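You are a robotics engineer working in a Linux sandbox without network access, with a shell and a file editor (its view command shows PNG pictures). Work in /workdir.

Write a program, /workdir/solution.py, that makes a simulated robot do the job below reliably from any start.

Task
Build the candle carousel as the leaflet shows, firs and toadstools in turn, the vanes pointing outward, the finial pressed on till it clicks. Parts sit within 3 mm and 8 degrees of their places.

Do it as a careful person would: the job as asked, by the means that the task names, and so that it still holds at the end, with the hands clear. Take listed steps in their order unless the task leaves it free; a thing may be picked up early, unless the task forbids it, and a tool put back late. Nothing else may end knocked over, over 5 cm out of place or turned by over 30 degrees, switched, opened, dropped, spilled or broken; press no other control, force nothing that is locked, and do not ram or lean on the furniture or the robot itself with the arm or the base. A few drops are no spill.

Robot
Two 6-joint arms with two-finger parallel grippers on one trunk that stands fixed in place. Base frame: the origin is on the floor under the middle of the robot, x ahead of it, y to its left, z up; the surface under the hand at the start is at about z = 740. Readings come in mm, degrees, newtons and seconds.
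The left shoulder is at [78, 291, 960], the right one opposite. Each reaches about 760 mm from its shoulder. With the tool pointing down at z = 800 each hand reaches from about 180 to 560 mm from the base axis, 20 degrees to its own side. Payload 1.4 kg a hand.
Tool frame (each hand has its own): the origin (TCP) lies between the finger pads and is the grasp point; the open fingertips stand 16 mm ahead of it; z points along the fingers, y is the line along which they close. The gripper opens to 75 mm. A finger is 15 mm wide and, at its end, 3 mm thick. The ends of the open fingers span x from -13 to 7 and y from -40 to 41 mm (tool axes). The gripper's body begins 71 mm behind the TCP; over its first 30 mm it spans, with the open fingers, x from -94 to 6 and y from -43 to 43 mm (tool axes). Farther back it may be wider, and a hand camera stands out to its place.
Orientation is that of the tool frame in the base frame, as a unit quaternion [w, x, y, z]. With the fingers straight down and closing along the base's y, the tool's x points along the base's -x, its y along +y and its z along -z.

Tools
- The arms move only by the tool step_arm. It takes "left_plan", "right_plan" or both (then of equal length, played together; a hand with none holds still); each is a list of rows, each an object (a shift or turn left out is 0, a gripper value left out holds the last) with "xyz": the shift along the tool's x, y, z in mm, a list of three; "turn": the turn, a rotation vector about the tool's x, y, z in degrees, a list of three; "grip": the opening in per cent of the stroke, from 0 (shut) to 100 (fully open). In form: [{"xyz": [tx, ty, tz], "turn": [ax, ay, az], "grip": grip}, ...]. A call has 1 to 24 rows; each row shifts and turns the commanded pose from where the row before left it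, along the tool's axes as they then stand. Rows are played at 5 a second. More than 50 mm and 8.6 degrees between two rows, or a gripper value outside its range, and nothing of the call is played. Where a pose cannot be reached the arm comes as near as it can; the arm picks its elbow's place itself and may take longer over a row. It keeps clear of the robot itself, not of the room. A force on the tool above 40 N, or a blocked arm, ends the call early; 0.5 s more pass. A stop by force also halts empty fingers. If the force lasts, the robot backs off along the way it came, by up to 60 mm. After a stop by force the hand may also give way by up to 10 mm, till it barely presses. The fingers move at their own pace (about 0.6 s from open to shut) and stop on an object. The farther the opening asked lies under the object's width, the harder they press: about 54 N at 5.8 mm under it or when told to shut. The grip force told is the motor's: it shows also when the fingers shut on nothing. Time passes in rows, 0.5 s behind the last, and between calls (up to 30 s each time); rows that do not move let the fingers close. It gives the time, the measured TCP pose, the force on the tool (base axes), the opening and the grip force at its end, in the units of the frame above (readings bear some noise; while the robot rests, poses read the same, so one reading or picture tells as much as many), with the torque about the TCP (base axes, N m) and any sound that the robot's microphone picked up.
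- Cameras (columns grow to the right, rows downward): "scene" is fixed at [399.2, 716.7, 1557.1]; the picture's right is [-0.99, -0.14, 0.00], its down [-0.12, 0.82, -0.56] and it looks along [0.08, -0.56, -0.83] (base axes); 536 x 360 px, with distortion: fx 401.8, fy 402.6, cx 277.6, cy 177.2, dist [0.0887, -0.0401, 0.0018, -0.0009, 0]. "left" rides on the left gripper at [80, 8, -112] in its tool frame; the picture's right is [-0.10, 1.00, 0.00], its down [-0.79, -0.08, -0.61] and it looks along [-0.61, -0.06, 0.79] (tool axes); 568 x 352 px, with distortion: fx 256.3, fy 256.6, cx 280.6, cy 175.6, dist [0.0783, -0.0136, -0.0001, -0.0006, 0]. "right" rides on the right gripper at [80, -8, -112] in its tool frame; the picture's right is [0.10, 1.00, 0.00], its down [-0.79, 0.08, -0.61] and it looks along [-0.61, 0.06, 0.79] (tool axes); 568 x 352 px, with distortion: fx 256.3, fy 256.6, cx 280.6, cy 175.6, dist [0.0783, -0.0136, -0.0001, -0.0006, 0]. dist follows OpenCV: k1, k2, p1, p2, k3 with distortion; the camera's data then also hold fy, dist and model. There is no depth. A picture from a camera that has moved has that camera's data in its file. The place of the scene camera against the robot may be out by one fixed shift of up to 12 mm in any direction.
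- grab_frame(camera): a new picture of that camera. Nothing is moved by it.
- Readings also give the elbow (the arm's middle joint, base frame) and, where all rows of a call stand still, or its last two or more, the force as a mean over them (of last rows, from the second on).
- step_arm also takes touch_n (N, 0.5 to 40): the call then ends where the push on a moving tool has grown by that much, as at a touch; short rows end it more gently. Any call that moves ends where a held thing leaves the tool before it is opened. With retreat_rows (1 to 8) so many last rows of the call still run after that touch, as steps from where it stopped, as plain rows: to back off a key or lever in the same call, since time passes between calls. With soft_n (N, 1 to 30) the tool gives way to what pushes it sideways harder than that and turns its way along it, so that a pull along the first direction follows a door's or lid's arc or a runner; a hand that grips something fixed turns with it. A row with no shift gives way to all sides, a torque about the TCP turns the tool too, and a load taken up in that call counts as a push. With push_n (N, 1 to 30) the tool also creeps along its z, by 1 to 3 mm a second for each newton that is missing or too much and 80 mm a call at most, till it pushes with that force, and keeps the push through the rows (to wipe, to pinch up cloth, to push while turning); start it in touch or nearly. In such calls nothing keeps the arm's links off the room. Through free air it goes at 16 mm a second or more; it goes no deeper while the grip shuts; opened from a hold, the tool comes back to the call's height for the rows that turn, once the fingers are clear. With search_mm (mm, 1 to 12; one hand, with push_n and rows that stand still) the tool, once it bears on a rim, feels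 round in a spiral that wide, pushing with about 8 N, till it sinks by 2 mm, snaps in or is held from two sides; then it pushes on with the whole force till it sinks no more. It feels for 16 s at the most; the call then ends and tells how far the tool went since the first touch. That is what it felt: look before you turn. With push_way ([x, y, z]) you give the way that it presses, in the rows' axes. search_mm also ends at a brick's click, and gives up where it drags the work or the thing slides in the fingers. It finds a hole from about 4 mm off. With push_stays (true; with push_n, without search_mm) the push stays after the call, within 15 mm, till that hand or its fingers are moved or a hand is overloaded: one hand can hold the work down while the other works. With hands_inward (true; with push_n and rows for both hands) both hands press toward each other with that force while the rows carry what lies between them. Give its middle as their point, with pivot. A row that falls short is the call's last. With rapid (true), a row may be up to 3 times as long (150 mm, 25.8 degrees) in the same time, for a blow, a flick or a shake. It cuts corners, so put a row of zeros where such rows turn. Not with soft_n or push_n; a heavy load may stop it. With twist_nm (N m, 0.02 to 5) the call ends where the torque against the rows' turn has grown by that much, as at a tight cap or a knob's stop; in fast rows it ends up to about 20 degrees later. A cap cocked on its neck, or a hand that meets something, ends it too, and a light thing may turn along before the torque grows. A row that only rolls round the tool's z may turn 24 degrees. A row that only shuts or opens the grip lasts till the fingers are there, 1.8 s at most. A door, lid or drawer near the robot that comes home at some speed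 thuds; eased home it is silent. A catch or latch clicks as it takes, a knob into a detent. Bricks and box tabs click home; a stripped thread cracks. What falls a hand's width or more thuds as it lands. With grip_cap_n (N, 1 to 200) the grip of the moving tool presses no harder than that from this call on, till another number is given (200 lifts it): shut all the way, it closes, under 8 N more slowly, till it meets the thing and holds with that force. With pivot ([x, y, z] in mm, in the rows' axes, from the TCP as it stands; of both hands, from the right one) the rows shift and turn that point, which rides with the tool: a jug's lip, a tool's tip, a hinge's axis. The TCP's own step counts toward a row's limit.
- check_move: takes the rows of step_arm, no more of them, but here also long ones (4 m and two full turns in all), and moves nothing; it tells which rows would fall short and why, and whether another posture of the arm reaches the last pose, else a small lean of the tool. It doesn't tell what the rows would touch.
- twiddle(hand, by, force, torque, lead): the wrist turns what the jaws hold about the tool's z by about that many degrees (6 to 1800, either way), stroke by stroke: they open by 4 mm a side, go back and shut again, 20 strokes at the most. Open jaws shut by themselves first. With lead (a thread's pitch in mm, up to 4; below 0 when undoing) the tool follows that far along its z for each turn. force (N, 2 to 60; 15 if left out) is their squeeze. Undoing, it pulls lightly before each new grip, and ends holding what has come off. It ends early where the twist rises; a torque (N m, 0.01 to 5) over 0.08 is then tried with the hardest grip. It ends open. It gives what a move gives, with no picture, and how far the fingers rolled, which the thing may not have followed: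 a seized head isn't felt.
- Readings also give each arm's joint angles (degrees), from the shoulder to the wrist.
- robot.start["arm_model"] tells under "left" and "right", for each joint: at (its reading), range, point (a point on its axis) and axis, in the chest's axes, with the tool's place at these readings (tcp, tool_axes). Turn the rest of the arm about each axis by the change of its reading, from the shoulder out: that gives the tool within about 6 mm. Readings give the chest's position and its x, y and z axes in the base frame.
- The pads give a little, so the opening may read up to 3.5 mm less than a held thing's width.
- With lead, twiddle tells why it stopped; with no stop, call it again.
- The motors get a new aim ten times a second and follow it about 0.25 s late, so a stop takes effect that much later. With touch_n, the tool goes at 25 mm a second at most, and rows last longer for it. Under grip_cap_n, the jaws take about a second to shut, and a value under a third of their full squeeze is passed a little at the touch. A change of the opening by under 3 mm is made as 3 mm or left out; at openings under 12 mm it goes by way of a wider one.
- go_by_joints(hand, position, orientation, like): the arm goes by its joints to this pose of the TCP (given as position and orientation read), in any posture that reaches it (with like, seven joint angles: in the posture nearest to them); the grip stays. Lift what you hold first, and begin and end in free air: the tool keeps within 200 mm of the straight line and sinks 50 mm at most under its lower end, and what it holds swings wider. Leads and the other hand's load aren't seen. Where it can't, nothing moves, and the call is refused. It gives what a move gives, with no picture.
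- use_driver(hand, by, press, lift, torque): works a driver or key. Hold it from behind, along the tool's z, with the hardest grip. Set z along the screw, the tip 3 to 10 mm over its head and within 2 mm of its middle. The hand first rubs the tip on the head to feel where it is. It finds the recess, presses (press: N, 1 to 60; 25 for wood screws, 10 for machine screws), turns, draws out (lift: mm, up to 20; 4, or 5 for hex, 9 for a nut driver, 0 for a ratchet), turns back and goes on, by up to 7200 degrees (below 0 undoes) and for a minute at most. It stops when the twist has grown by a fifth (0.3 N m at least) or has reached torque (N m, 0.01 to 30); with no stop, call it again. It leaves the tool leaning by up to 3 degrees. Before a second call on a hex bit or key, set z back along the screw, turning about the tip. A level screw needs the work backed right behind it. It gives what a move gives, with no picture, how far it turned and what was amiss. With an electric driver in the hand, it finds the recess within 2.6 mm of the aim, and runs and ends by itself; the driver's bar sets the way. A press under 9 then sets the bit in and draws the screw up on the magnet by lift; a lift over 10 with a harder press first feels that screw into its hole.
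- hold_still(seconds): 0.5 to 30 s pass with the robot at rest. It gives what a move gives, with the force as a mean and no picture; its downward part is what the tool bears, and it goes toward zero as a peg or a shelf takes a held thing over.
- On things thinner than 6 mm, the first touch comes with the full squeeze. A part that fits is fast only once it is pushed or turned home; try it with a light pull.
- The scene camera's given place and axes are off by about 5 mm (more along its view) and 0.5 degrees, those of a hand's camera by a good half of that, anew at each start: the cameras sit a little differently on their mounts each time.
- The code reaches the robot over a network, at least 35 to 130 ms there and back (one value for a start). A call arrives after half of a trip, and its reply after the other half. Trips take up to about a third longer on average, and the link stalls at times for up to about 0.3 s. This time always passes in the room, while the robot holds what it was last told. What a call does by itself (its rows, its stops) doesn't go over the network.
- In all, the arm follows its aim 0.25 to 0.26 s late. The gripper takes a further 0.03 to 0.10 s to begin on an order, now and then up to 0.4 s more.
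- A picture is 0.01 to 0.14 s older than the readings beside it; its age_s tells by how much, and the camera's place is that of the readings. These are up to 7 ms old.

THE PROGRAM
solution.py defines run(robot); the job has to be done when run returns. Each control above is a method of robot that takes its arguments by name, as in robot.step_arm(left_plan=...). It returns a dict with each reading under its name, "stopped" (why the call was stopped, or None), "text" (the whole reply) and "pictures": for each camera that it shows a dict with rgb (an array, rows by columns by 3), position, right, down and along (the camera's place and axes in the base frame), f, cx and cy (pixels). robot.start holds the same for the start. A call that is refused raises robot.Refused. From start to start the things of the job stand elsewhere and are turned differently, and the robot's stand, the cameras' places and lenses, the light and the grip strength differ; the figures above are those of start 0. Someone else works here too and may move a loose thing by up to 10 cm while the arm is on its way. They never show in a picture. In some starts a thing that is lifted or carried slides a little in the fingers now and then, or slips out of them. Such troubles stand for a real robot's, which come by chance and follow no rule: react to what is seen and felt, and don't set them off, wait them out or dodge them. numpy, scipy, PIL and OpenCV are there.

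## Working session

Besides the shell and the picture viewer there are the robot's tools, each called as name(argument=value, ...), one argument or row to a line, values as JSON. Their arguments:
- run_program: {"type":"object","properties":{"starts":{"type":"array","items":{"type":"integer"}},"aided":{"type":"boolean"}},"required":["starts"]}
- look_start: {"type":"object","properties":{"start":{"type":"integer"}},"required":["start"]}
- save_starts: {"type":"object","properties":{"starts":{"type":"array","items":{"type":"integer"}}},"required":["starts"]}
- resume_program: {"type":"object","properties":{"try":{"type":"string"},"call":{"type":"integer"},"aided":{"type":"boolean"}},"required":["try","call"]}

Start 0 reads:
time_s: 0.0
left_position: [295.4, 157.5, 970.2]
left_orientation: [0.003, 0.0, 1.0, 0.0]
left_force: [-0.1, 0.0, 0.4]
left_ft_torque: [0.02, 0.01, 0.0]
left_finger_gap: 75.0
left_grip_force: 0.0
left_joint angles: [27.1, 8.7, 0.0, 97.4, 73.5, 90.2, 27.1]
left_elbow: [113.2, 273.0, 1221.1]
right_position: [318.9, -99.0, 969.8]
right_orientation: [0.002, -0.003, 1.0, -0.003]
right_force: [0.1, -0.3, -1.0]
right_ft_torque: [0.03, 0.0, 0.03]
right_finger_gap: 75.0
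right_grip_force: 0.0
right_joint angles: [33.8, 20.3, 0.0, 82.8, 76.9, 90.5, 33.6]
right_elbow: [153.1, -238.1, 1207.9]
chest position: [-0.0, -0.0, 959.9]
chest axes: [[1.0, 0.0004, 0.0], [-0.0004, 1.0, 0.0], [0.0, 0.0, 1.0]]
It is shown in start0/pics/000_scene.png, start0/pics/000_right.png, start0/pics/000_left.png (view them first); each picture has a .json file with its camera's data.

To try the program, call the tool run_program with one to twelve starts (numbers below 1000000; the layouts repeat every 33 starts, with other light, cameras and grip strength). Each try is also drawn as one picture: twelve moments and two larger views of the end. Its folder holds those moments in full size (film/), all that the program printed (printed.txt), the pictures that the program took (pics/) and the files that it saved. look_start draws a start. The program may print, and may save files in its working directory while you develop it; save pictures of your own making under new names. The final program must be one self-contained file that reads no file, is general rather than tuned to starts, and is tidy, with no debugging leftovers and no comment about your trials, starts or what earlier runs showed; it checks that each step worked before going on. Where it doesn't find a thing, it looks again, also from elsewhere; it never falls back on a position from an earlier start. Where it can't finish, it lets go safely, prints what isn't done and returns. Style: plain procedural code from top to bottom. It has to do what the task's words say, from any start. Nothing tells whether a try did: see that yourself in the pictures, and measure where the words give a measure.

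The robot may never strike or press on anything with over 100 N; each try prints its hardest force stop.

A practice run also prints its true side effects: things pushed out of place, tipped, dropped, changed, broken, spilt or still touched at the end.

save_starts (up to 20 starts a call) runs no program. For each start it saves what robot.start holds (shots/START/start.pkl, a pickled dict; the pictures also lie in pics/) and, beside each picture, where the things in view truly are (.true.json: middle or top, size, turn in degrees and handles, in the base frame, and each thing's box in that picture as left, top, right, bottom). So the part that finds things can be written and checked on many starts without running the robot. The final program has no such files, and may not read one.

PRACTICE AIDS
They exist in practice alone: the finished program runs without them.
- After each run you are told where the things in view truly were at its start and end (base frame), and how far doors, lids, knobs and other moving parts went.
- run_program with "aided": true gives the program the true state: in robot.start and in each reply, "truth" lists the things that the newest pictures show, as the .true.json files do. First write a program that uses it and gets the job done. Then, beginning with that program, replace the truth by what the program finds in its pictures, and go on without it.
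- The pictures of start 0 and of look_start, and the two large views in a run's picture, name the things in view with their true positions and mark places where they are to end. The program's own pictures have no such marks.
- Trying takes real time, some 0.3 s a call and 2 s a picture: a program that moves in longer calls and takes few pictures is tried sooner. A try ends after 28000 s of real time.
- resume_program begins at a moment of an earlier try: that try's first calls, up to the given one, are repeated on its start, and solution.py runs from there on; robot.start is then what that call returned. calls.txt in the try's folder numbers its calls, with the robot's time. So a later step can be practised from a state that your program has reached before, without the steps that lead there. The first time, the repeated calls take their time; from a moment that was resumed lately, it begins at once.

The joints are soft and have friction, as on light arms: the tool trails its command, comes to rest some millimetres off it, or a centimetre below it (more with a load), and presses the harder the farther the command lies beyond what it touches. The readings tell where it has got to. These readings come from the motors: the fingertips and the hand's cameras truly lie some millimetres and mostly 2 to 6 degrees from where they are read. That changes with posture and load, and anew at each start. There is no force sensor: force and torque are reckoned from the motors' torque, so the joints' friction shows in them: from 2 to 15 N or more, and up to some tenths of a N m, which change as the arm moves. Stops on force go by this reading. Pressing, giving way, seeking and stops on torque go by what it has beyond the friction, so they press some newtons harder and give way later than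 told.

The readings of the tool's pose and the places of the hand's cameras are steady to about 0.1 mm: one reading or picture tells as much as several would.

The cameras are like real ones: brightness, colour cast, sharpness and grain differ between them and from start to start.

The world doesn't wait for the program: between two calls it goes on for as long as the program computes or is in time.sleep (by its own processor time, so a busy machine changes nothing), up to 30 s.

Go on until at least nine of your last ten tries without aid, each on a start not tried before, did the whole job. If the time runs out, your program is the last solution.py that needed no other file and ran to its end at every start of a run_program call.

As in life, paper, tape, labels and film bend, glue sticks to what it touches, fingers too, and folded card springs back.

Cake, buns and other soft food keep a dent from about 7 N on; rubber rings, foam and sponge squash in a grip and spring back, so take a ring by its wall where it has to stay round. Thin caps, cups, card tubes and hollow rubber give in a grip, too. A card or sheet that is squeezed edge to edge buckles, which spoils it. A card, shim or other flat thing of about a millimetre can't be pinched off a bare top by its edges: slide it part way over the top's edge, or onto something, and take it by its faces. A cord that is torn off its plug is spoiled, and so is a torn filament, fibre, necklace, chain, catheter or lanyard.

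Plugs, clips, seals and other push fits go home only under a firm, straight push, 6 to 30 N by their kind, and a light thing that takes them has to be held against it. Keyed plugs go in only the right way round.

```bash
cd /workdir; ls -laR . | head -50; cat start0/pics/*.json; nproc; free -g; python3 -V
```

```text
.:
total 16
drwxr-xr-x  4 agent agent 4096 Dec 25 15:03 .
drwxr-xr-x 22 root  root  4096 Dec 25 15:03 ..
drwxr-xr-x  2 agent agent 4096 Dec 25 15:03 pics
drwxr-xr-x  3 agent agent 4096 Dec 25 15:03 start0

./pics:
total 8
drwxr-xr-x 2 agent agent 4096 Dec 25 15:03 .
drwxr-xr-x 4 agent agent 4096 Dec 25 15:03 ..

./start0:
total 12
drwxr-xr-x 3 agent agent 4096 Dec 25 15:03 .
drwxr-xr-x 4 agent agent 4096 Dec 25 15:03 ..
drwxr-xr-x 2 agent agent 4096 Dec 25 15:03 pics

./start0/pics:
total 920
drwxr-xr-x 2 agent agent   4096 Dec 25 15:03 .
drwxr-xr-x 3 agent agent   4096 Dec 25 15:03 ..
-rw-r--r-- 1 agent agent    276 Jan  1  1970 000_left.json
-rw-r--r-- 1 agent agent 322161 Jan  1  1970 000_left.png
-rw-r--r-- 1 agent agent    277 Jan  1  1970 000_right.json
-rw-r--r-- 1 agent agent 309952 Jan  1  1970 000_right.png
-rw-r--r-- 1 agent agent    275 Jan  1  1970 000_scene.json
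-rw-r--r-- 1 agent agent 283615 Jan  1  1970 000_scene.png
{"position": [215.3, 165.1, 1081.8], "right": [0.0983, 0.9952, -0.0003], "down": [0.7826, -0.0771, 0.6177], "along": [0.6147, -0.061, -0.7864], "f": 256.3, "cx": 280.6, "cy": 175.6, "fy": 256.6, "dist": [0.0783, -0.0136, -0.0001, -0.0006, 0], "model": "radial", "age_s": 0.03}{"position": [238.7, -107.1, 1080.8], "right": [-0.1015, 0.9948, -0.0085], "down": [0.785, 0.0853, 0.6135], "along": [0.6111, 0.0557, -0.7896], "f": 256.3, "cx": 280.6, "cy": 175.6, "fy": 256.6, "dist": [0.0783, -0.0136, -0.0001, -0.0006, 0], "model": "radial", "age_s": 0.035}{"position": [399.2, 716.7, 1557.1], "right": [-0.9902, -0.1396, 0.0], "down": [-0.1154, 0.8189, -0.5622], "along": [0.0785, -0.5567, -0.827], "f": 401.8, "cx": 277.6, "cy": 177.2, "fy": 402.6, "dist": [0.0887, -0.0401, 0.0018, -0.0009, 0], "model": "radial", "age_s": 0.102}2
               total        used        free      shared  buff/cache   available
Mem:               3           0           3           0           0           3
Swap:              0           0           0
Python 3.13.15
```

View /workdir/start0/pics/000_scene.png

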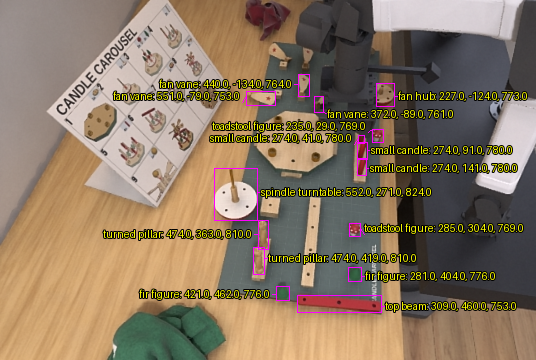

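View /workdir/start0/pics/000_right.png

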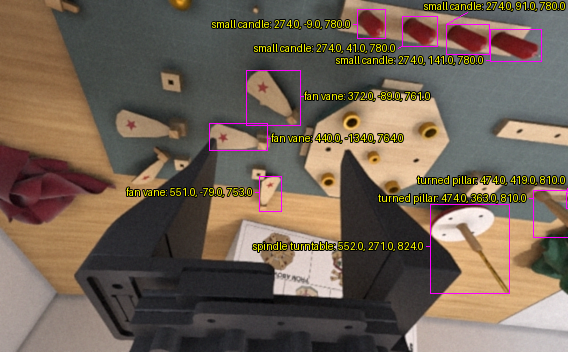

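View /workdir/start0/pics/000_left.png

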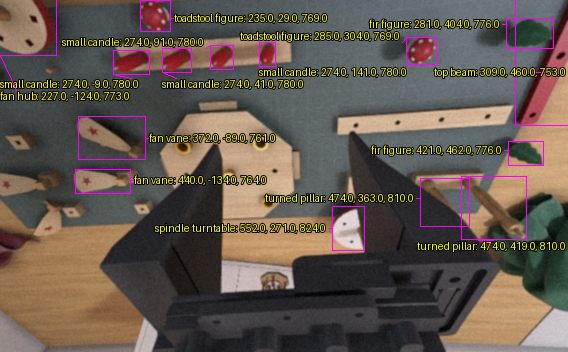

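save_starts(
  starts=[0,1,2,3,4,5,6,7,8,9,10,11,12,13,14,15,16,17,18,19],
)

```text
shots/0: start.pkl, pics/000_scene.true.json, pics/000_right.true.json, pics/000_left.true.json
shots/1: start.pkl, pics/000_scene.true.json, pics/000_right.true.json, pics/000_left.true.json
shots/2: start.pkl, pics/000_scene.true.json, pics/000_right.true.json, pics/000_left.true.json
shots/3: start.pkl, pics/000_scene.true.json, pics/000_right.true.json, pics/000_left.true.json
shots/4: start.pkl, pics/000_scene.true.json, pics/000_right.true.json, pics/000_left.true.json
shots/5: start.pkl, pics/000_scene.true.json, pics/000_right.true.json, pics/000_left.true.json
shots/6: start.pkl, pics/000_scene.true.json, pics/000_right.true.json, pics/000_left.true.json
shots/7: start.pkl, pics/000_scene.true.json, pics/000_right.true.json, pics/000_left.true.json
shots/8: start.pkl, pics/000_scene.true.json, pics/000_right.true.json, pics/000_left.true.json
shots/9: start.pkl, pics/000_scene.true.json, pics/000_right.true.json, pics/000_left.true.json
shots/10: start.pkl, pics/000_scene.true.json, pics/000_right.true.json, pics/000_left.true.json
shots/11: start.pkl, pics/000_scene.true.json, pics/000_right.true.json, pics/000_left.true.json
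shots/12: start.pkl, pics/000_scene.true.json, pics/000_right.true.json, pics/000_left.true.json
shots/13: start.pkl, pics/000_scene.true.json, pics/000_right.true.json, pics/000_left.true.json
shots/14: start.pkl, pics/000_scene.true.json, pics/000_right.true.json, pics/000_left.true.json
shots/15: start.pkl, pics/000_scene.true.json, pics/000_right.true.json, pics/000_left.true.json
shots/16: start.pkl, pics/000_scene.true.json, pics/000_right.true.json, pics/000_left.true.json
shots/17: start.pkl, pics/000_scene.true.json, pics/000_right.true.json, pics/000_left.true.json
shots/18: start.pkl, pics/000_scene.true.json, pics/000_right.true.json, pics/000_left.true.json
shots/19: start.pkl, pics/000_scene.true.json, pics/000_right.true.json, pics/000_left.true.json
```

look_start(
  start=1,
)

```text
time_s: 0.0
left_position: [309.5, 121.4, 970.1]
left_orientation: [-0.001, 0.002, 1.0, -0.004]
left_force: [-0.8, -0.3, 0.2]
left_ft_torque: [0.01, -0.01, 0.0]
left_finger_gap: 75.1
left_grip_force: 0.1
left_joint angles: [31.1, 15.5, 0.0, 89.2, 75.1, 89.6, 30.9]
left_elbow: [138.2, 253.2, 1214.1]
right_position: [269.1, -454.7, 968.7]
right_orientation: [-0.002, 0.003, 1.0, -0.007]
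right_force: [0.1, -1.2, 0.4]
right_ft_torque: [0.02, 0.02, 0.0]
right_finger_gap: 75.1
right_grip_force: 0.2
right_joint angles: [-31.0, 5.2, 0.0, 101.8, 72.8, 90.8, -30.6]
right_elbow: [98.1, -322.9, 1222.8]
chest position: [0.0, -0.1, 960.0]
chest axes: [[1.0, 0.0, 0.0], [0.0, 1.0, 0.0], [0.0, 0.0, 1.0]]
pictures: runs/002_start1/pics/000_scene.png, runs/002_start1/pics/000_right.png, runs/002_start1/pics/000_left.png
```

```bash
cd /workdir; ls shots/0 shots/0/pics; cat shots/0/pics/000_scene.true.json | python3 -m json.tool --compact; echo; cat shots/0/pics/000_right.true.json; echo; cat shots/0/pics/000_left.true.json; python3 -c "
import pickle
d=pickle.load(open('shots/0/start.pkl','rb'))
for k,v in d.items():
    if k!='pictures': print(k,':',v)
    else:
        for c,p in v.items(): print(c,{a:(b if a!='rgb' else b.shape) for a,b in p.items()})
"; pip list 2>/dev/null
```

```text
shots/0:
pics
start.pkl

shots/0/pics:
000_left.json
000_left.png
000_left.true.json
000_right.json
000_right.png
000_right.true.json
000_scene.json
000_scene.png
000_scene.true.json
{"time_s":0.0,"things":[{"name":"spindle turntable","centre":[552.0,271.0,824.0],"size":[96.0,96.0,150.0],"yaw":109.0,"tilt":0,"foot_top_z":[749.0,899.0],"box":[214,168,257,220]},{"name":"fir figure","centre":[421.0,462.0,776.0],"size":[25.0,25.0,54.0],"yaw":140.0,"tilt":0,"foot_top_z":[749.0,803.0],"box":[276,286,289,300]},{"name":"toadstool figure","centre":[285.0,304.0,769.0],"size":[25.0,25.0,40.0],"yaw":102.0,"tilt":0,"foot_top_z":[749.0,789.0],"box":[349,223,360,236]},{"name":"fir figure","centre":[281.0,404.0,776.0],"size":[25.0,25.0,54.0],"yaw":-67.0,"tilt":0,"foot_top_z":[749.0,803.0],"box":[348,267,361,281]},{"name":"toadstool figure","centre":[235.0,29.0,769.0],"size":[25.0,25.0,40.0],"yaw":115.0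,"tilt":0,"foot_top_z":[749.0,789.0],"box":[372,129,383,142]},{"name":"turned pillar","centre":[474.0,419.0,810.0],"size":[17.0,17.0,120.0],"yaw":-90.0,"tilt":0,"foot_top_z":[750.0,870.0],"box":[253,247,264,274]},{"name":"turned pillar","centre":[474.0,363.0,810.0],"size":[17.0,17.0,120.0],"yaw":-90.0,"tilt":0,"foot_top_z":[750.0,870.0],"box":[258,220,268,249]},{"name":"top beam","centre":[309.0,460.0,753.0],"size":[162.0,18.0,9.0],"yaw":3.0,"tilt":0,"foot_top_z":[749.0,758.0],"box":[297,295,381,312]},{"name":"small candle","centre":[274.0,141.0,780.0],"size":[14.0,14.0,63.0],"yaw":-90.0,"tilt":0,"foot_top_z":[749.0,812.0],"box":[357,158,366,175]},{"name":"small candle","centre":[274.0,91.0,780.0],"size":[14.0,14.0,63.0],"yaw":-90.0,"tilt":0,"foot_top_z":[749.0,812.0],"box":[357,142,367,159]},{"name":"small candle","centre":[274.0,41.0,780.0],"size":[14.0,14.0,63.0],"yaw":-90.0,"tilt":0,"foot_top_z":[749.0,812.0],"box":[358,135,364,143]},{"name":"small candle","centre":[274.0,-9.0,780.0],"size":[14.0,14.0,63.0],"yaw":-90.0,"tilt":0,"foot_top_z":[749.0,812.0]},{"name":"fan hub","centre":[227.0,-124.0,773.0],"size":[74.0,74.0,48.0],"yaw":18.0,"tilt":0,"foot_top_z":[749.0,797.0],"box":[376,83,394,106]},{"name":"fan vane","centre":[372.0,-89.0,761.0],"size":[81.0,33.0,27.0],"yaw":-127.0,"tilt":27,"foot_top_z":[739.0,782.0],"box":[314,96,323,112]},{"name":"fan vane","centre":[440.0,-134.0,764.0],"size":[81.0,33.0,27.0],"yaw":-90.0,"tilt":3,"foot_top_z":[748.0,779.0],"box":[298,74,309,96]},{"name":"fan vane","centre":[551.0,-79.0,753.0],"size":[81.0,33.0,27.0],"yaw":174.0,"tilt":1,"foot_top_z":[739.0,767.0],"box":[246,91,275,105]}]}

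{"time_s": 0.0, "things": [{"name": "spindle turntable", "centre": [552.0, 271.0, 824.0], "size": [96.0, 96.0, 150.0], "yaw": 109.0, "tilt": 0, "foot_top_z": [749.0, 899.0], "box": [430, 204, 509, 293]}, {"name": "fir figure", "centre": [421.0, 462.0, 776.0], "size": [25.0, 25.0, 54.0], "yaw": 140.0, "tilt": 0, "foot_top_z": [749.0, 803.0]}, {"name": "toadstool figure", "centre": [285.0, 304.0, 769.0], "size": [25.0, 25.0, 40.0], "yaw": 102.0, "tilt": 0, "foot_top_z": [749.0, 789.0]}, {"name": "fir figure", "centre": [281.0, 404.0, 776.0], "size": [25.0, 25.0, 54.0], "yaw": -67.0, "tilt": 0, "foot_top_z": [749.0, 803.0]}, {"name": "toadstool figure", "centre": [235.0, 29.0, 769.0], "size": [25.0, 25.0, 40.0], "yaw": 115.0, "tilt": 0, "foot_top_z": [749.0, 789.0]}, {"name": "turned pillar", "centre": [474.0, 419.0, 810.0], "size": [17.0, 17.0, 120.0], "yaw": -90.0, "tilt": 0, "foot_top_z": [750.0, 870.0], "box": [566, 193, 580, 208]}, {"name": "turned pillar", "centre": [474.0, 363.0, 810.0], "size": [17.0, 17.0, 120.0], "yaw": -90.0, "tilt": 0, "foot_top_z": [750.0, 870.0], "box": [533, 190, 580, 237]}, {"name": "top beam", "centre": [309.0, 460.0, 753.0], "size": [162.0, 18.0, 9.0], "yaw": 3.0, "tilt": 0, "foot_top_z": [749.0, 758.0]}, {"name": "small candle", "centre": [274.0, 141.0, 780.0], "size": [14.0, 14.0, 63.0], "yaw": -90.0, "tilt": 0, "foot_top_z": [749.0, 812.0], "box": [490, 29, 541, 61]}, {"name": "small candle", "centre": [274.0, 91.0, 780.0], "size": [14.0, 14.0, 63.0], "yaw": -90.0, "tilt": 0, "foot_top_z": [749.0, 812.0], "box": [446, 24, 489, 54]}, {"name": "small candle", "centre": [274.0, 41.0, 780.0], "size": [14.0, 14.0, 63.0], "yaw": -90.0, "tilt": 0, "foot_top_z": [749.0, 812.0], "box": [402, 16, 437, 46]}, {"name": "small candle", "centre": [274.0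, -9.0, 780.0], "size": [14.0, 14.0, 63.0], "yaw": -90.0, "tilt": 0, "foot_top_z": [749.0, 812.0], "box": [357, 9, 385, 38]}, {"name": "fan hub", "centre": [227.0, -124.0, 773.0], "size": [74.0, 74.0, 48.0], "yaw": 18.0, "tilt": 0, "foot_top_z": [749.0, 797.0]}, {"name": "fan vane", "centre": [372.0, -89.0, 761.0], "size": [81.0, 33.0, 27.0], "yaw": -127.0, "tilt": 27, "foot_top_z": [739.0, 782.0], "box": [246, 70, 300, 125]}, {"name": "fan vane", "centre": [440.0, -134.0, 764.0], "size": [81.0, 33.0, 27.0], "yaw": -90.0, "tilt": 3, "foot_top_z": [748.0, 779.0], "box": [209, 123, 267, 150]}, {"name": "fan vane", "centre": [551.0, -79.0, 753.0], "size": [81.0, 33.0, 27.0], "yaw": 174.0, "tilt": 1, "foot_top_z": [739.0, 767.0], "box": [259, 176, 281, 211]}]}
{"time_s": 0.0, "things": [{"name": "spindle turntable", "centre": [552.0, 271.0, 824.0], "size": [96.0, 96.0, 150.0], "yaw": 109.0, "tilt": 0, "foot_top_z": [749.0, 899.0], "box": [332, 206, 364, 250]}, {"name": "fir figure", "centre": [421.0, 462.0, 776.0], "size": [25.0, 25.0, 54.0], "yaw": 140.0, "tilt": 0, "foot_top_z": [749.0, 803.0], "box": [508, 141, 543, 165]}, {"name": "toadstool figure", "centre": [285.0, 304.0, 769.0], "size": [25.0, 25.0, 40.0], "yaw": 102.0, "tilt": 0, "foot_top_z": [749.0, 789.0], "box": [406, 37, 436, 64]}, {"name": "fir figure", "centre": [281.0, 404.0, 776.0], "size": [25.0, 25.0, 54.0], "yaw": -67.0, "tilt": 0, "foot_top_z": [749.0, 803.0], "box": [506, 18, 553, 48]}, {"name": "toadstool figure", "centre": [235.0, 29.0, 769.0], "size": [25.0, 25.0, 40.0], "yaw": 115.0, "tilt": 0, "foot_top_z": [749.0, 789.0], "box": [140, 0, 170, 31]}, {"name": "turned pillar", "centre": [474.0, 419.0, 810.0], "size": [17.0, 17.0, 120.0], "yaw": -90.0, "tilt": 0, "foot_top_z": [750.0, 870.0], "box":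 [461, 176, 526, 239]}, {"name": "turned pillar", "centre": [474.0, 363.0, 810.0], "size": [17.0, 17.0, 120.0], "yaw": -90.0, "tilt": 0, "foot_top_z": [750.0, 870.0], "box": [420, 178, 469, 226]}, {"name": "top beam", "centre": [309.0, 460.0, 753.0], "size": [162.0, 18.0, 9.0], "yaw": 3.0, "tilt": 0, "foot_top_z": [749.0, 758.0], "box": [515, -13, 584, 125]}, {"name": "small candle", "centre": [274.0, 141.0, 780.0], "size": [14.0, 14.0, 63.0], "yaw": -90.0, "tilt": 0, "foot_top_z": [749.0, 812.0], "box": [259, 42, 275, 66]}, {"name": "small candle", "centre": [274.0, 91.0, 780.0], "size": [14.0, 14.0, 63.0], "yaw": -90.0, "tilt": 0, "foot_top_z": [749.0, 812.0], "box": [210, 45, 233, 69]}, {"name": "small candle", "centre": [274.0, 41.0, 780.0], "size": [14.0, 14.0, 63.0], "yaw": -90.0, "tilt": 0, "foot_top_z": [749.0, 812.0], "box": [162, 48, 191, 72]}, {"name": "small candle", "centre": [274.0, -9.0, 780.0], "size": [14.0, 14.0, 63.0], "yaw": -90.0, "tilt": 0, "foot_top_z": [749.0, 812.0], "box": [113, 50, 149, 74]}, {"name": "fan hub", "centre": [227.0, -124.0, 773.0], "size": [74.0, 74.0, 48.0], "yaw": 18.0, "tilt": 0, "foot_top_z": [749.0, 797.0], "box": [-24, -13, 56, 55]}, {"name": "fan vane", "centre": [372.0, -89.0, 761.0], "size": [81.0, 33.0, 27.0], "yaw": -127.0, "tilt": 27, "foot_top_z": [739.0, 782.0], "box": [78, 116, 145, 159]}, {"name": "fan vane", "centre": [440.0, -134.0, 764.0], "size": [81.0, 33.0, 27.0], "yaw": -90.0, "tilt": 3, "foot_top_z": [748.0, 779.0], "box": [75, 169, 130, 193]}, {"name": "fan vane", "centre": [551.0, -79.0, 753.0], "size": [81.0, 33.0, 27.0], "yaw": 174.0, "tilt": 1, "foot_top_z": [739.0, 767.0]}]}stopped : None
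text : time_s: 0.0
left_position: [295.4, 157.5, 970.2]
left_orientation: [0.003, 0.0, 1.0, 0.0]
left_force: [-0.1, 0.0, 0.4]
left_ft_torque: [0.02, 0.01, 0.0]
left_finger_gap: 75.0
left_grip_force: 0.0
left_joint angles: [27.1, 8.7, 0.0, 97.4, 73.5, 90.2, 27.1]
left_elbow: [113.2, 273.0, 1221.1]
right_position: [318.9, -99.0, 969.8]
right_orientation: [0.002, -0.003, 1.0, -0.003]
right_force: [0.1, -0.3, -1.0]
right_ft_torque: [0.03, 0.0, 0.03]
right_finger_gap: 75.0
right_grip_force: 0.0
right_joint angles: [33.8, 20.3, 0.0, 82.8, 76.9, 90.5, 33.6]
right_elbow: [153.1, -238.1, 1207.9]
chest position: [-0.0, -0.0, 959.9]
chest axes: [[1.0, 0.0004, 0.0], [-0.0004, 1.0, 0.0], [0.0, 0.0, 1.0]]
time_s : 0.0
left_position : [295.4, 157.5, 970.2]
left_orientation : [0.003, 0.0, 1.0, 0.0]
left_force : [-0.1, 0.0, 0.4]
left_ft_torque : [0.02, 0.01, 0.0]
left_finger_gap : 75.0
left_grip_force : 0.0
left_joint angles : [27.1, 8.7, 0.0, 97.4, 73.5, 90.2, 27.1]
left_elbow : [113.2, 273.0, 1221.1]
right_position : [318.9, -99.0, 969.8]
right_orientation : [0.002, -0.003, 1.0, -0.003]
right_force : [0.1, -0.3, -1.0]
right_ft_torque : [0.03, 0.0, 0.03]
right_finger_gap : 75.0
right_grip_force : 0.0
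right_joint angles : [33.8, 20.3, 0.0, 82.8, 76.9, 90.5, 33.6]
right_elbow : [153.1, -238.1, 1207.9]
chest position : [-0.0, -0.0, 959.9]
chest axes : [[1.0, 0.0004, 0.0], [-0.0004, 1.0, 0.0], [0.0, 0.0, 1.0]]
scene {'position': array([ 399.2,  716.7, 1557.1]), 'right': array([-0.9902, -0.1396,  0.    ]), 'down': array([-0.1154,  0.8189, -0.5622]), 'along': array([ 0.0785, -0.5567, -0.827 ]), 'f': 401.8, 'cx': 277.6, 'cy': 177.2, 'fy': 402.6, 'dist': array([ 0.0887, -0.0401,  0.0018, -0.0009,  0.    ]), 'model': 'radial', 'age_s': 0.102, 'rgb': (360, 536, 3)}
right {'position': array([ 238.7, -107.1, 1080.8]), 'right': array([-0.1015,  0.9948, -0.0085]), 'down': array([0.785 , 0.0853, 0.6135]), 'along': array([ 0.6111,  0.0557, -0.7896]), 'f': 256.3, 'cx': 280.6, 'cy': 175.6, 'fy': 256.6, 'dist': array([ 0.0783, -0.0136, -0.0001, -0.0006,  0.    ]), 'model': 'radial', 'age_s': 0.035, 'rgb': (352, 568, 3)}
left {'position': array([ 215.3,  165.1, 1081.8]), 'right': array([ 9.830e-02,  9.952e-01, -3.000e-04]), 'down': array([ 0.7826, -0.0771,  0.6177]), 'along': array([ 0.6147, -0.061 , -0.7864]), 'f': 256.3, 'cx': 280.6, 'cy': 175.6, 'fy': 256.6, 'dist': array([ 0.0783, -0.0136, -0.0001, -0.0006,  0.    ]), 'model': 'radial', 'age_s': 0.03, 'rgb': (352, 568, 3)}
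arm_model : {'left': {'at': [27.13, 8.69, 0.0, 97.39, 73.52, 90.19, 27.07], 'range': [[-148.0, 173.0], [-88.0, 118.0], [0.0, 0.0], [2.0, 175.0], [-88.0, 88.0], [2.0, 178.0], [-118.0, 118.0]], 'point': [[60.0, 300.0, -40.9], [77.8, 290.9, 0.0], [77.8, 290.9, 0.0], [113.3, 272.7, 261.0], [337.6, 157.7, 250.8], [373.2, 139.5, 177.1], [338.3, 157.5, 141.5]], 'axis': [[0.0, 0.0, -1.0], [0.456, 0.89, 0.0], [0.0, 0.0, 0.0], [0.456, 0.89, 0.0], [0.456, 0.89, 0.0], [0.89, -0.456, 0.007], [-0.0078, 0.0003, 1.0]], 'slides': [False, False, False, False, False, False, False], 'tcp': [295.3, 157.5, 10.1], 'tool_axes': [[-1.0, 0.001, -0.0078], [0.001, 1.0, -0.0003], [0.0078, -0.0003, -1.0]]}, 'right': {'at': [33.79, 20.32, 0.0, 82.82, 76.95, 90.47, 33.56], 'range': [[-148.0, 173.0], [-88.0, 118.0], [0.0, 0.0], [2.0, 175.0], [-88.0, 88.0], [2.0, 178.0], [-118.0, 118.0]], 'point': [[60.0, -300.0, -40.9], [76.6, -288.9, 0.0], [76.6, -288.9, 0.0], [152.8, -237.9, 247.6], [362.4, -97.6, 250.3], [395.2, -75.7, 176.3], [362.4, -97.9, 141.0]], 'axis': [[0.0, 0.0, 1.0], [-0.5562, 0.831, 0.0], [0.0, 0.0, 0.0], [-0.5562, 0.831, 0.0], [-0.5562, 0.831, 0.0], [-0.831, -0.5562, 0.0014], [0.0034, -0.0076, -1.0]], 'slides': [False, False, False, False, False, False, False], 'tcp': [318.9, -99.1, 9.9], 'tool_axes': [[-1.0, -0.0041, -0.0033], [-0.004, 1.0, -0.0076], [0.0034, -0.0076, -1.0]]}}
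```

View /workdir/runs/002_start1/pics/000_scene.png

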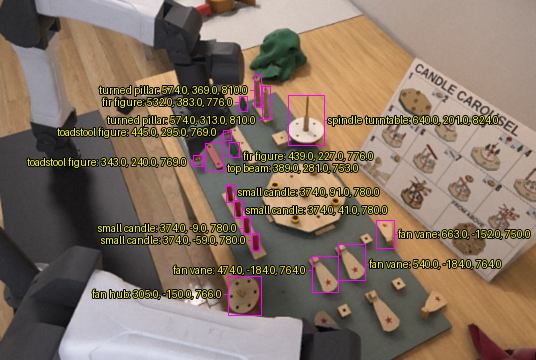

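```bash
cd /workdir; mkdir -p v; cat > mont.py <<'EOF'
import sys, cv2, numpy as np
def mont(files,out,cols=2,s=1.0):
    ims=[cv2.imread(f) if isinstance(f,str) else f for f in files]
    ims=[cv2.resize(i,None,fx=s,fy=s,interpolation=cv2.INTER_CUBIC) for i in ims]
    h=max(i.shape[0] for i in ims); w=max(i.shape[1] for i in ims)
    rows=(len(ims)+cols-1)//cols
    M=np.zeros((rows*h,cols*w,3),np.uint8)
    for k,i in enumerate(ims):
        M[k//cols*h:k//cols*h+i.shape[0],k%cols*w:k%cols*w+i.shape[1]]=i
    cv2.imwrite(out,M)
if __name__=='__main__':
    mont(sys.argv[4:],sys.argv[1],int(sys.argv[2]),float(sys.argv[3]))
EOF
python3 mont.py v/a.png 1 3 shots/0/pics/000_scene.png; python3 mont.py v/b.png 3 1 shots/{1,2,3,4,5,6,7,8,9}/pics/000_scene.png; python3 -c "
import cv2,scipy,numpy,PIL;print(cv2.__version__,scipy.__version__,numpy.__version__)"; which gcc g++ cc; python3 -c "import torch" ; python3 -c "import matplotlib"; python3 -c "import sklearn"; python3 -c "import numba"
```

```text
4.12.0 1.16.1 2.3.5which: no gcc in (/usr/local/sbin:/usr/local/bin:/usr/sbin:/usr/bin:/sbin:/bin)
which: no g++ in (/usr/local/sbin:/usr/local/bin:/usr/sbin:/usr/bin:/sbin:/bin)
which: no cc in (/usr/local/sbin:/usr/local/bin:/usr/sbin:/usr/bin:/sbin:/bin)
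Traceback (most recent call last):
  File "<string>", line 1, in <module>
    import torch
ModuleNotFoundError: No module named 'torch'
Traceback (most recent call last):
  File "<string>", line 1, in <module>
    import matplotlib
ModuleNotFoundError: No module named 'matplotlib'
Traceback (most recent call last):
  File "<string>", line 1, in <module>
    import sklearn
ModuleNotFoundError: No module named 'sklearn'
Traceback (most recent call last):
  File "<string>", line 1, in <module>
    import numba
ModuleNotFoundError: No module named 'numba'
```

View /workdir/v/a.png

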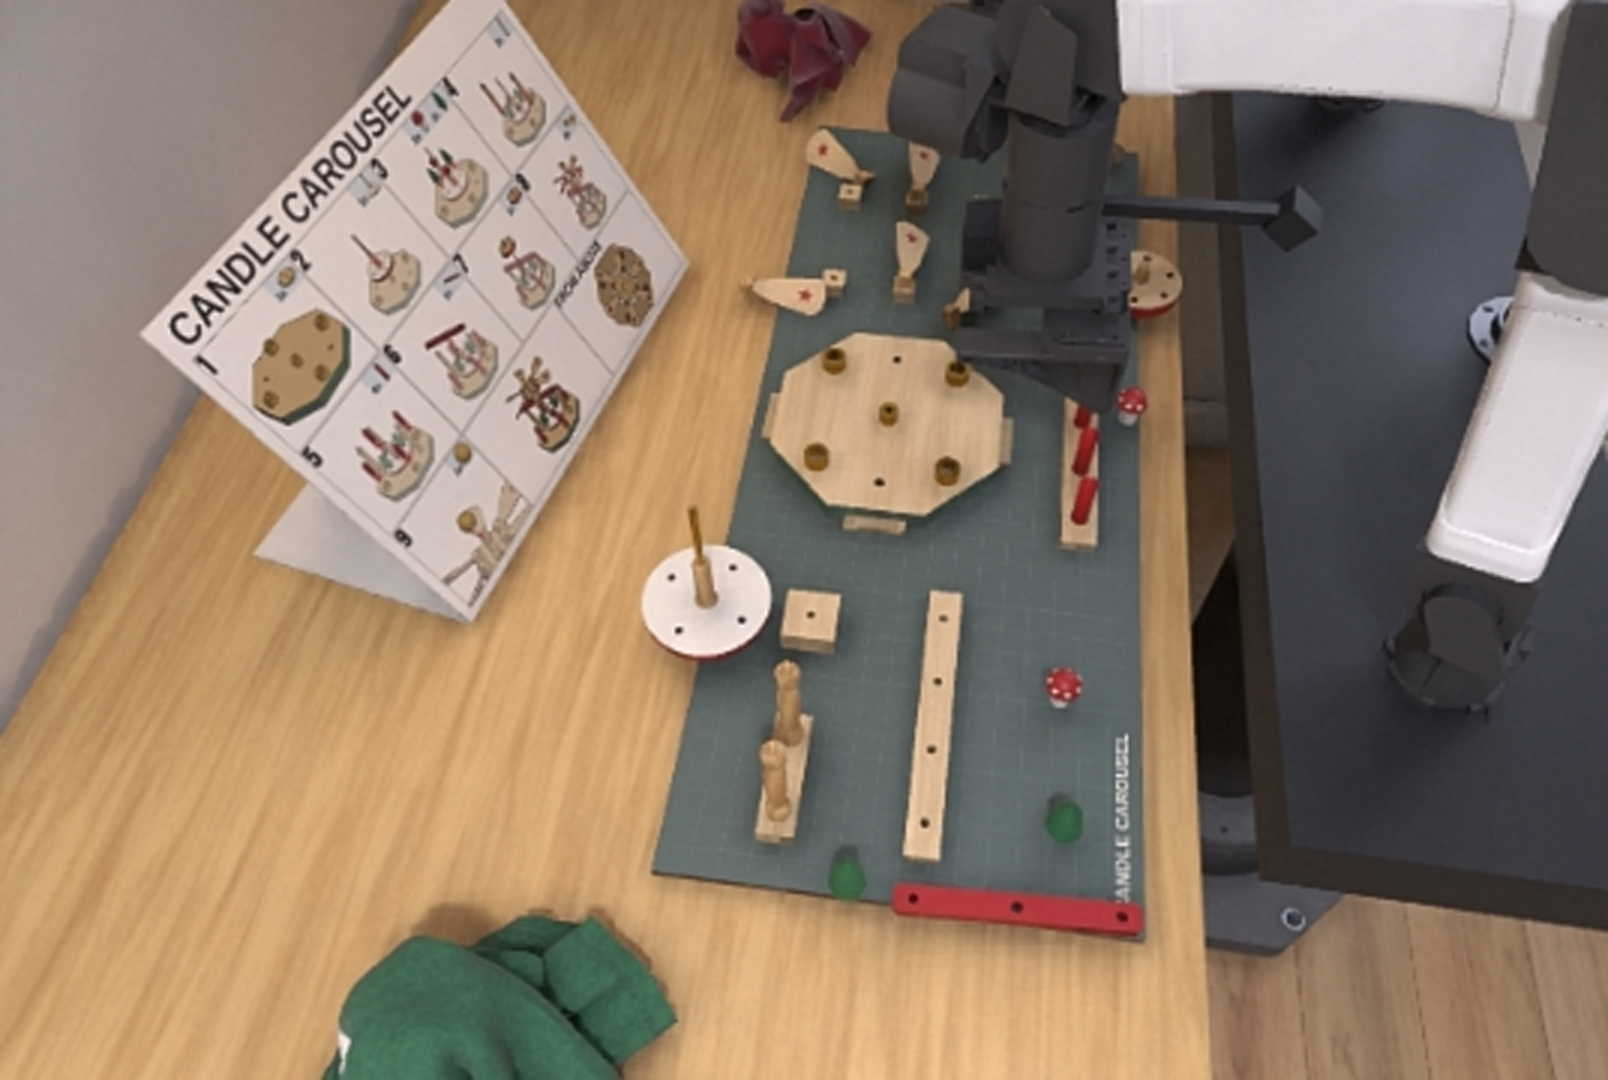

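View /workdir/v/b.png

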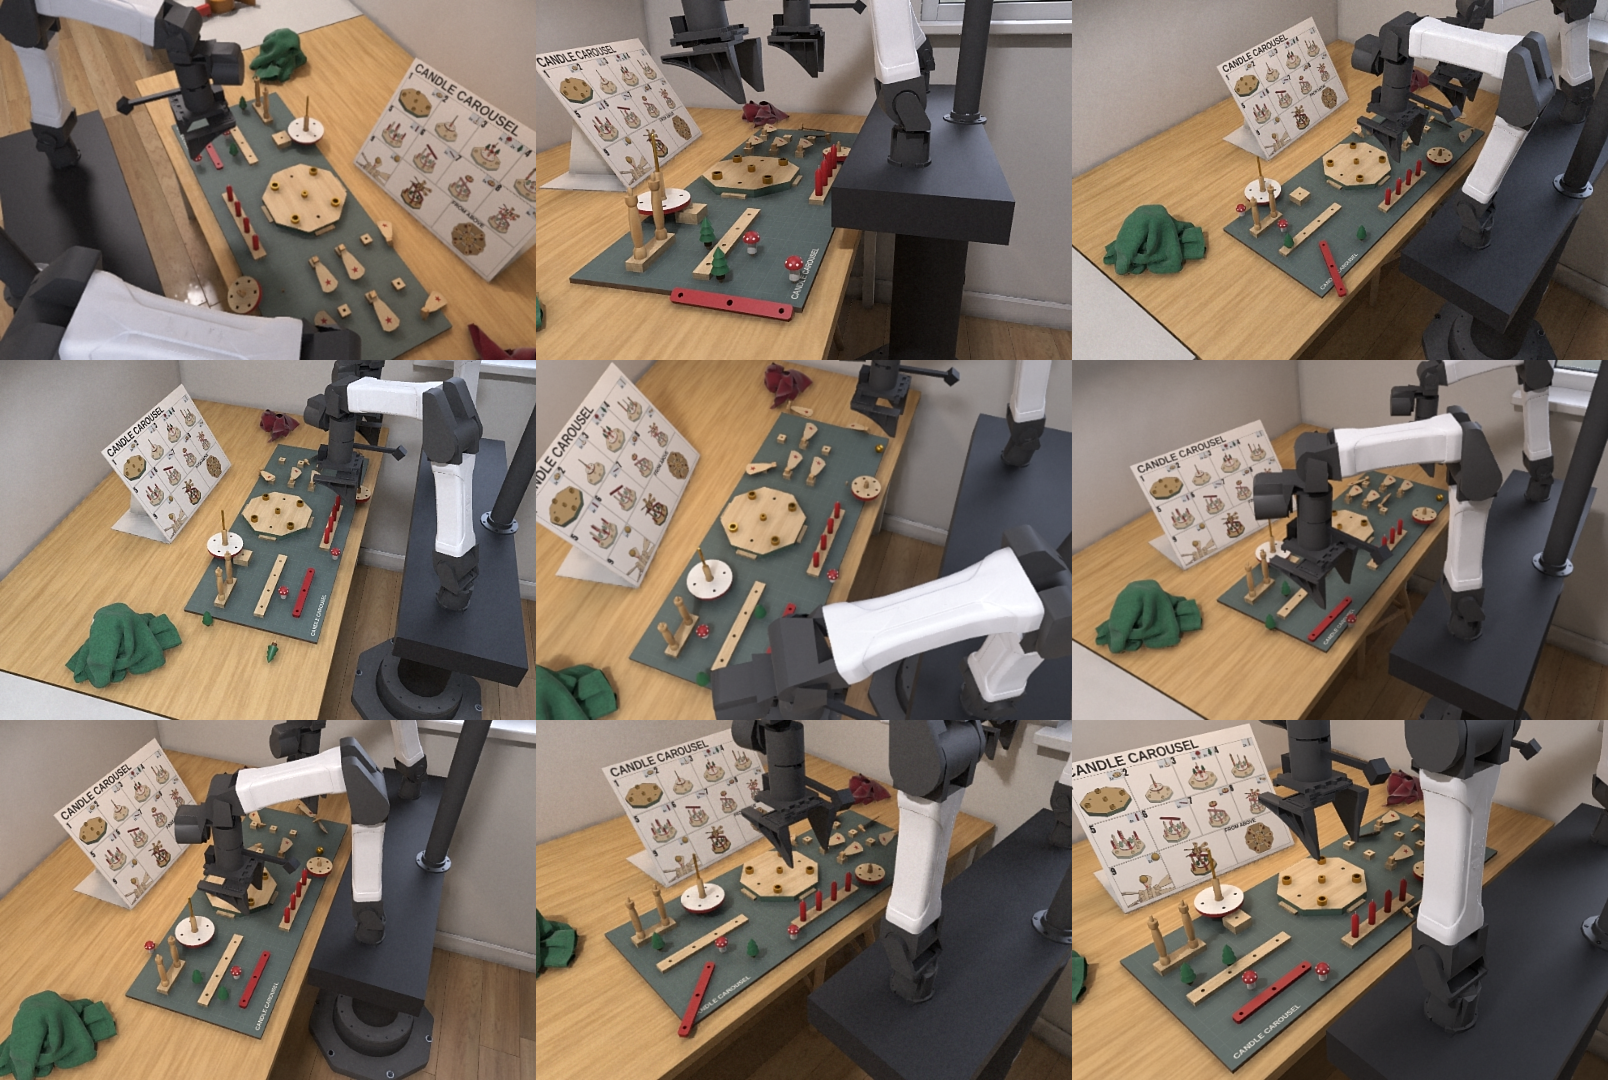

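save_starts(
  starts=[20,21,22,23,24,25,26,27,28,29,30,31,32],
)

```text
shots/20: start.pkl, pics/000_scene.true.json, pics/000_right.true.json, pics/000_left.true.json
shots/21: start.pkl, pics/000_scene.true.json, pics/000_right.true.json, pics/000_left.true.json
shots/22: start.pkl, pics/000_scene.true.json, pics/000_right.true.json, pics/000_left.true.json
shots/23: start.pkl, pics/000_scene.true.json, pics/000_right.true.json, pics/000_left.true.json
shots/24: start.pkl, pics/000_scene.true.json, pics/000_right.true.json, pics/000_left.true.json
shots/25: start.pkl, pics/000_scene.true.json, pics/000_right.true.json, pics/000_left.true.json
shots/26: start.pkl, pics/000_scene.true.json, pics/000_right.true.json, pics/000_left.true.json
shots/27: start.pkl, pics/000_scene.true.json, pics/000_right.true.json, pics/000_left.true.json
shots/28: start.pkl, pics/000_scene.true.json, pics/000_right.true.json, pics/000_left.true.json
shots/29: start.pkl, pics/000_scene.true.json, pics/000_right.true.json, pics/000_left.true.json
shots/30: start.pkl, pics/000_scene.true.json, pics/000_right.true.json, pics/000_left.true.json
shots/31: start.pkl, pics/000_scene.true.json, pics/000_right.true.json, pics/000_left.true.json
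shots/32: start.pkl, pics/000_scene.true.json, pics/000_right.true.json, pics/000_left.true.json
```

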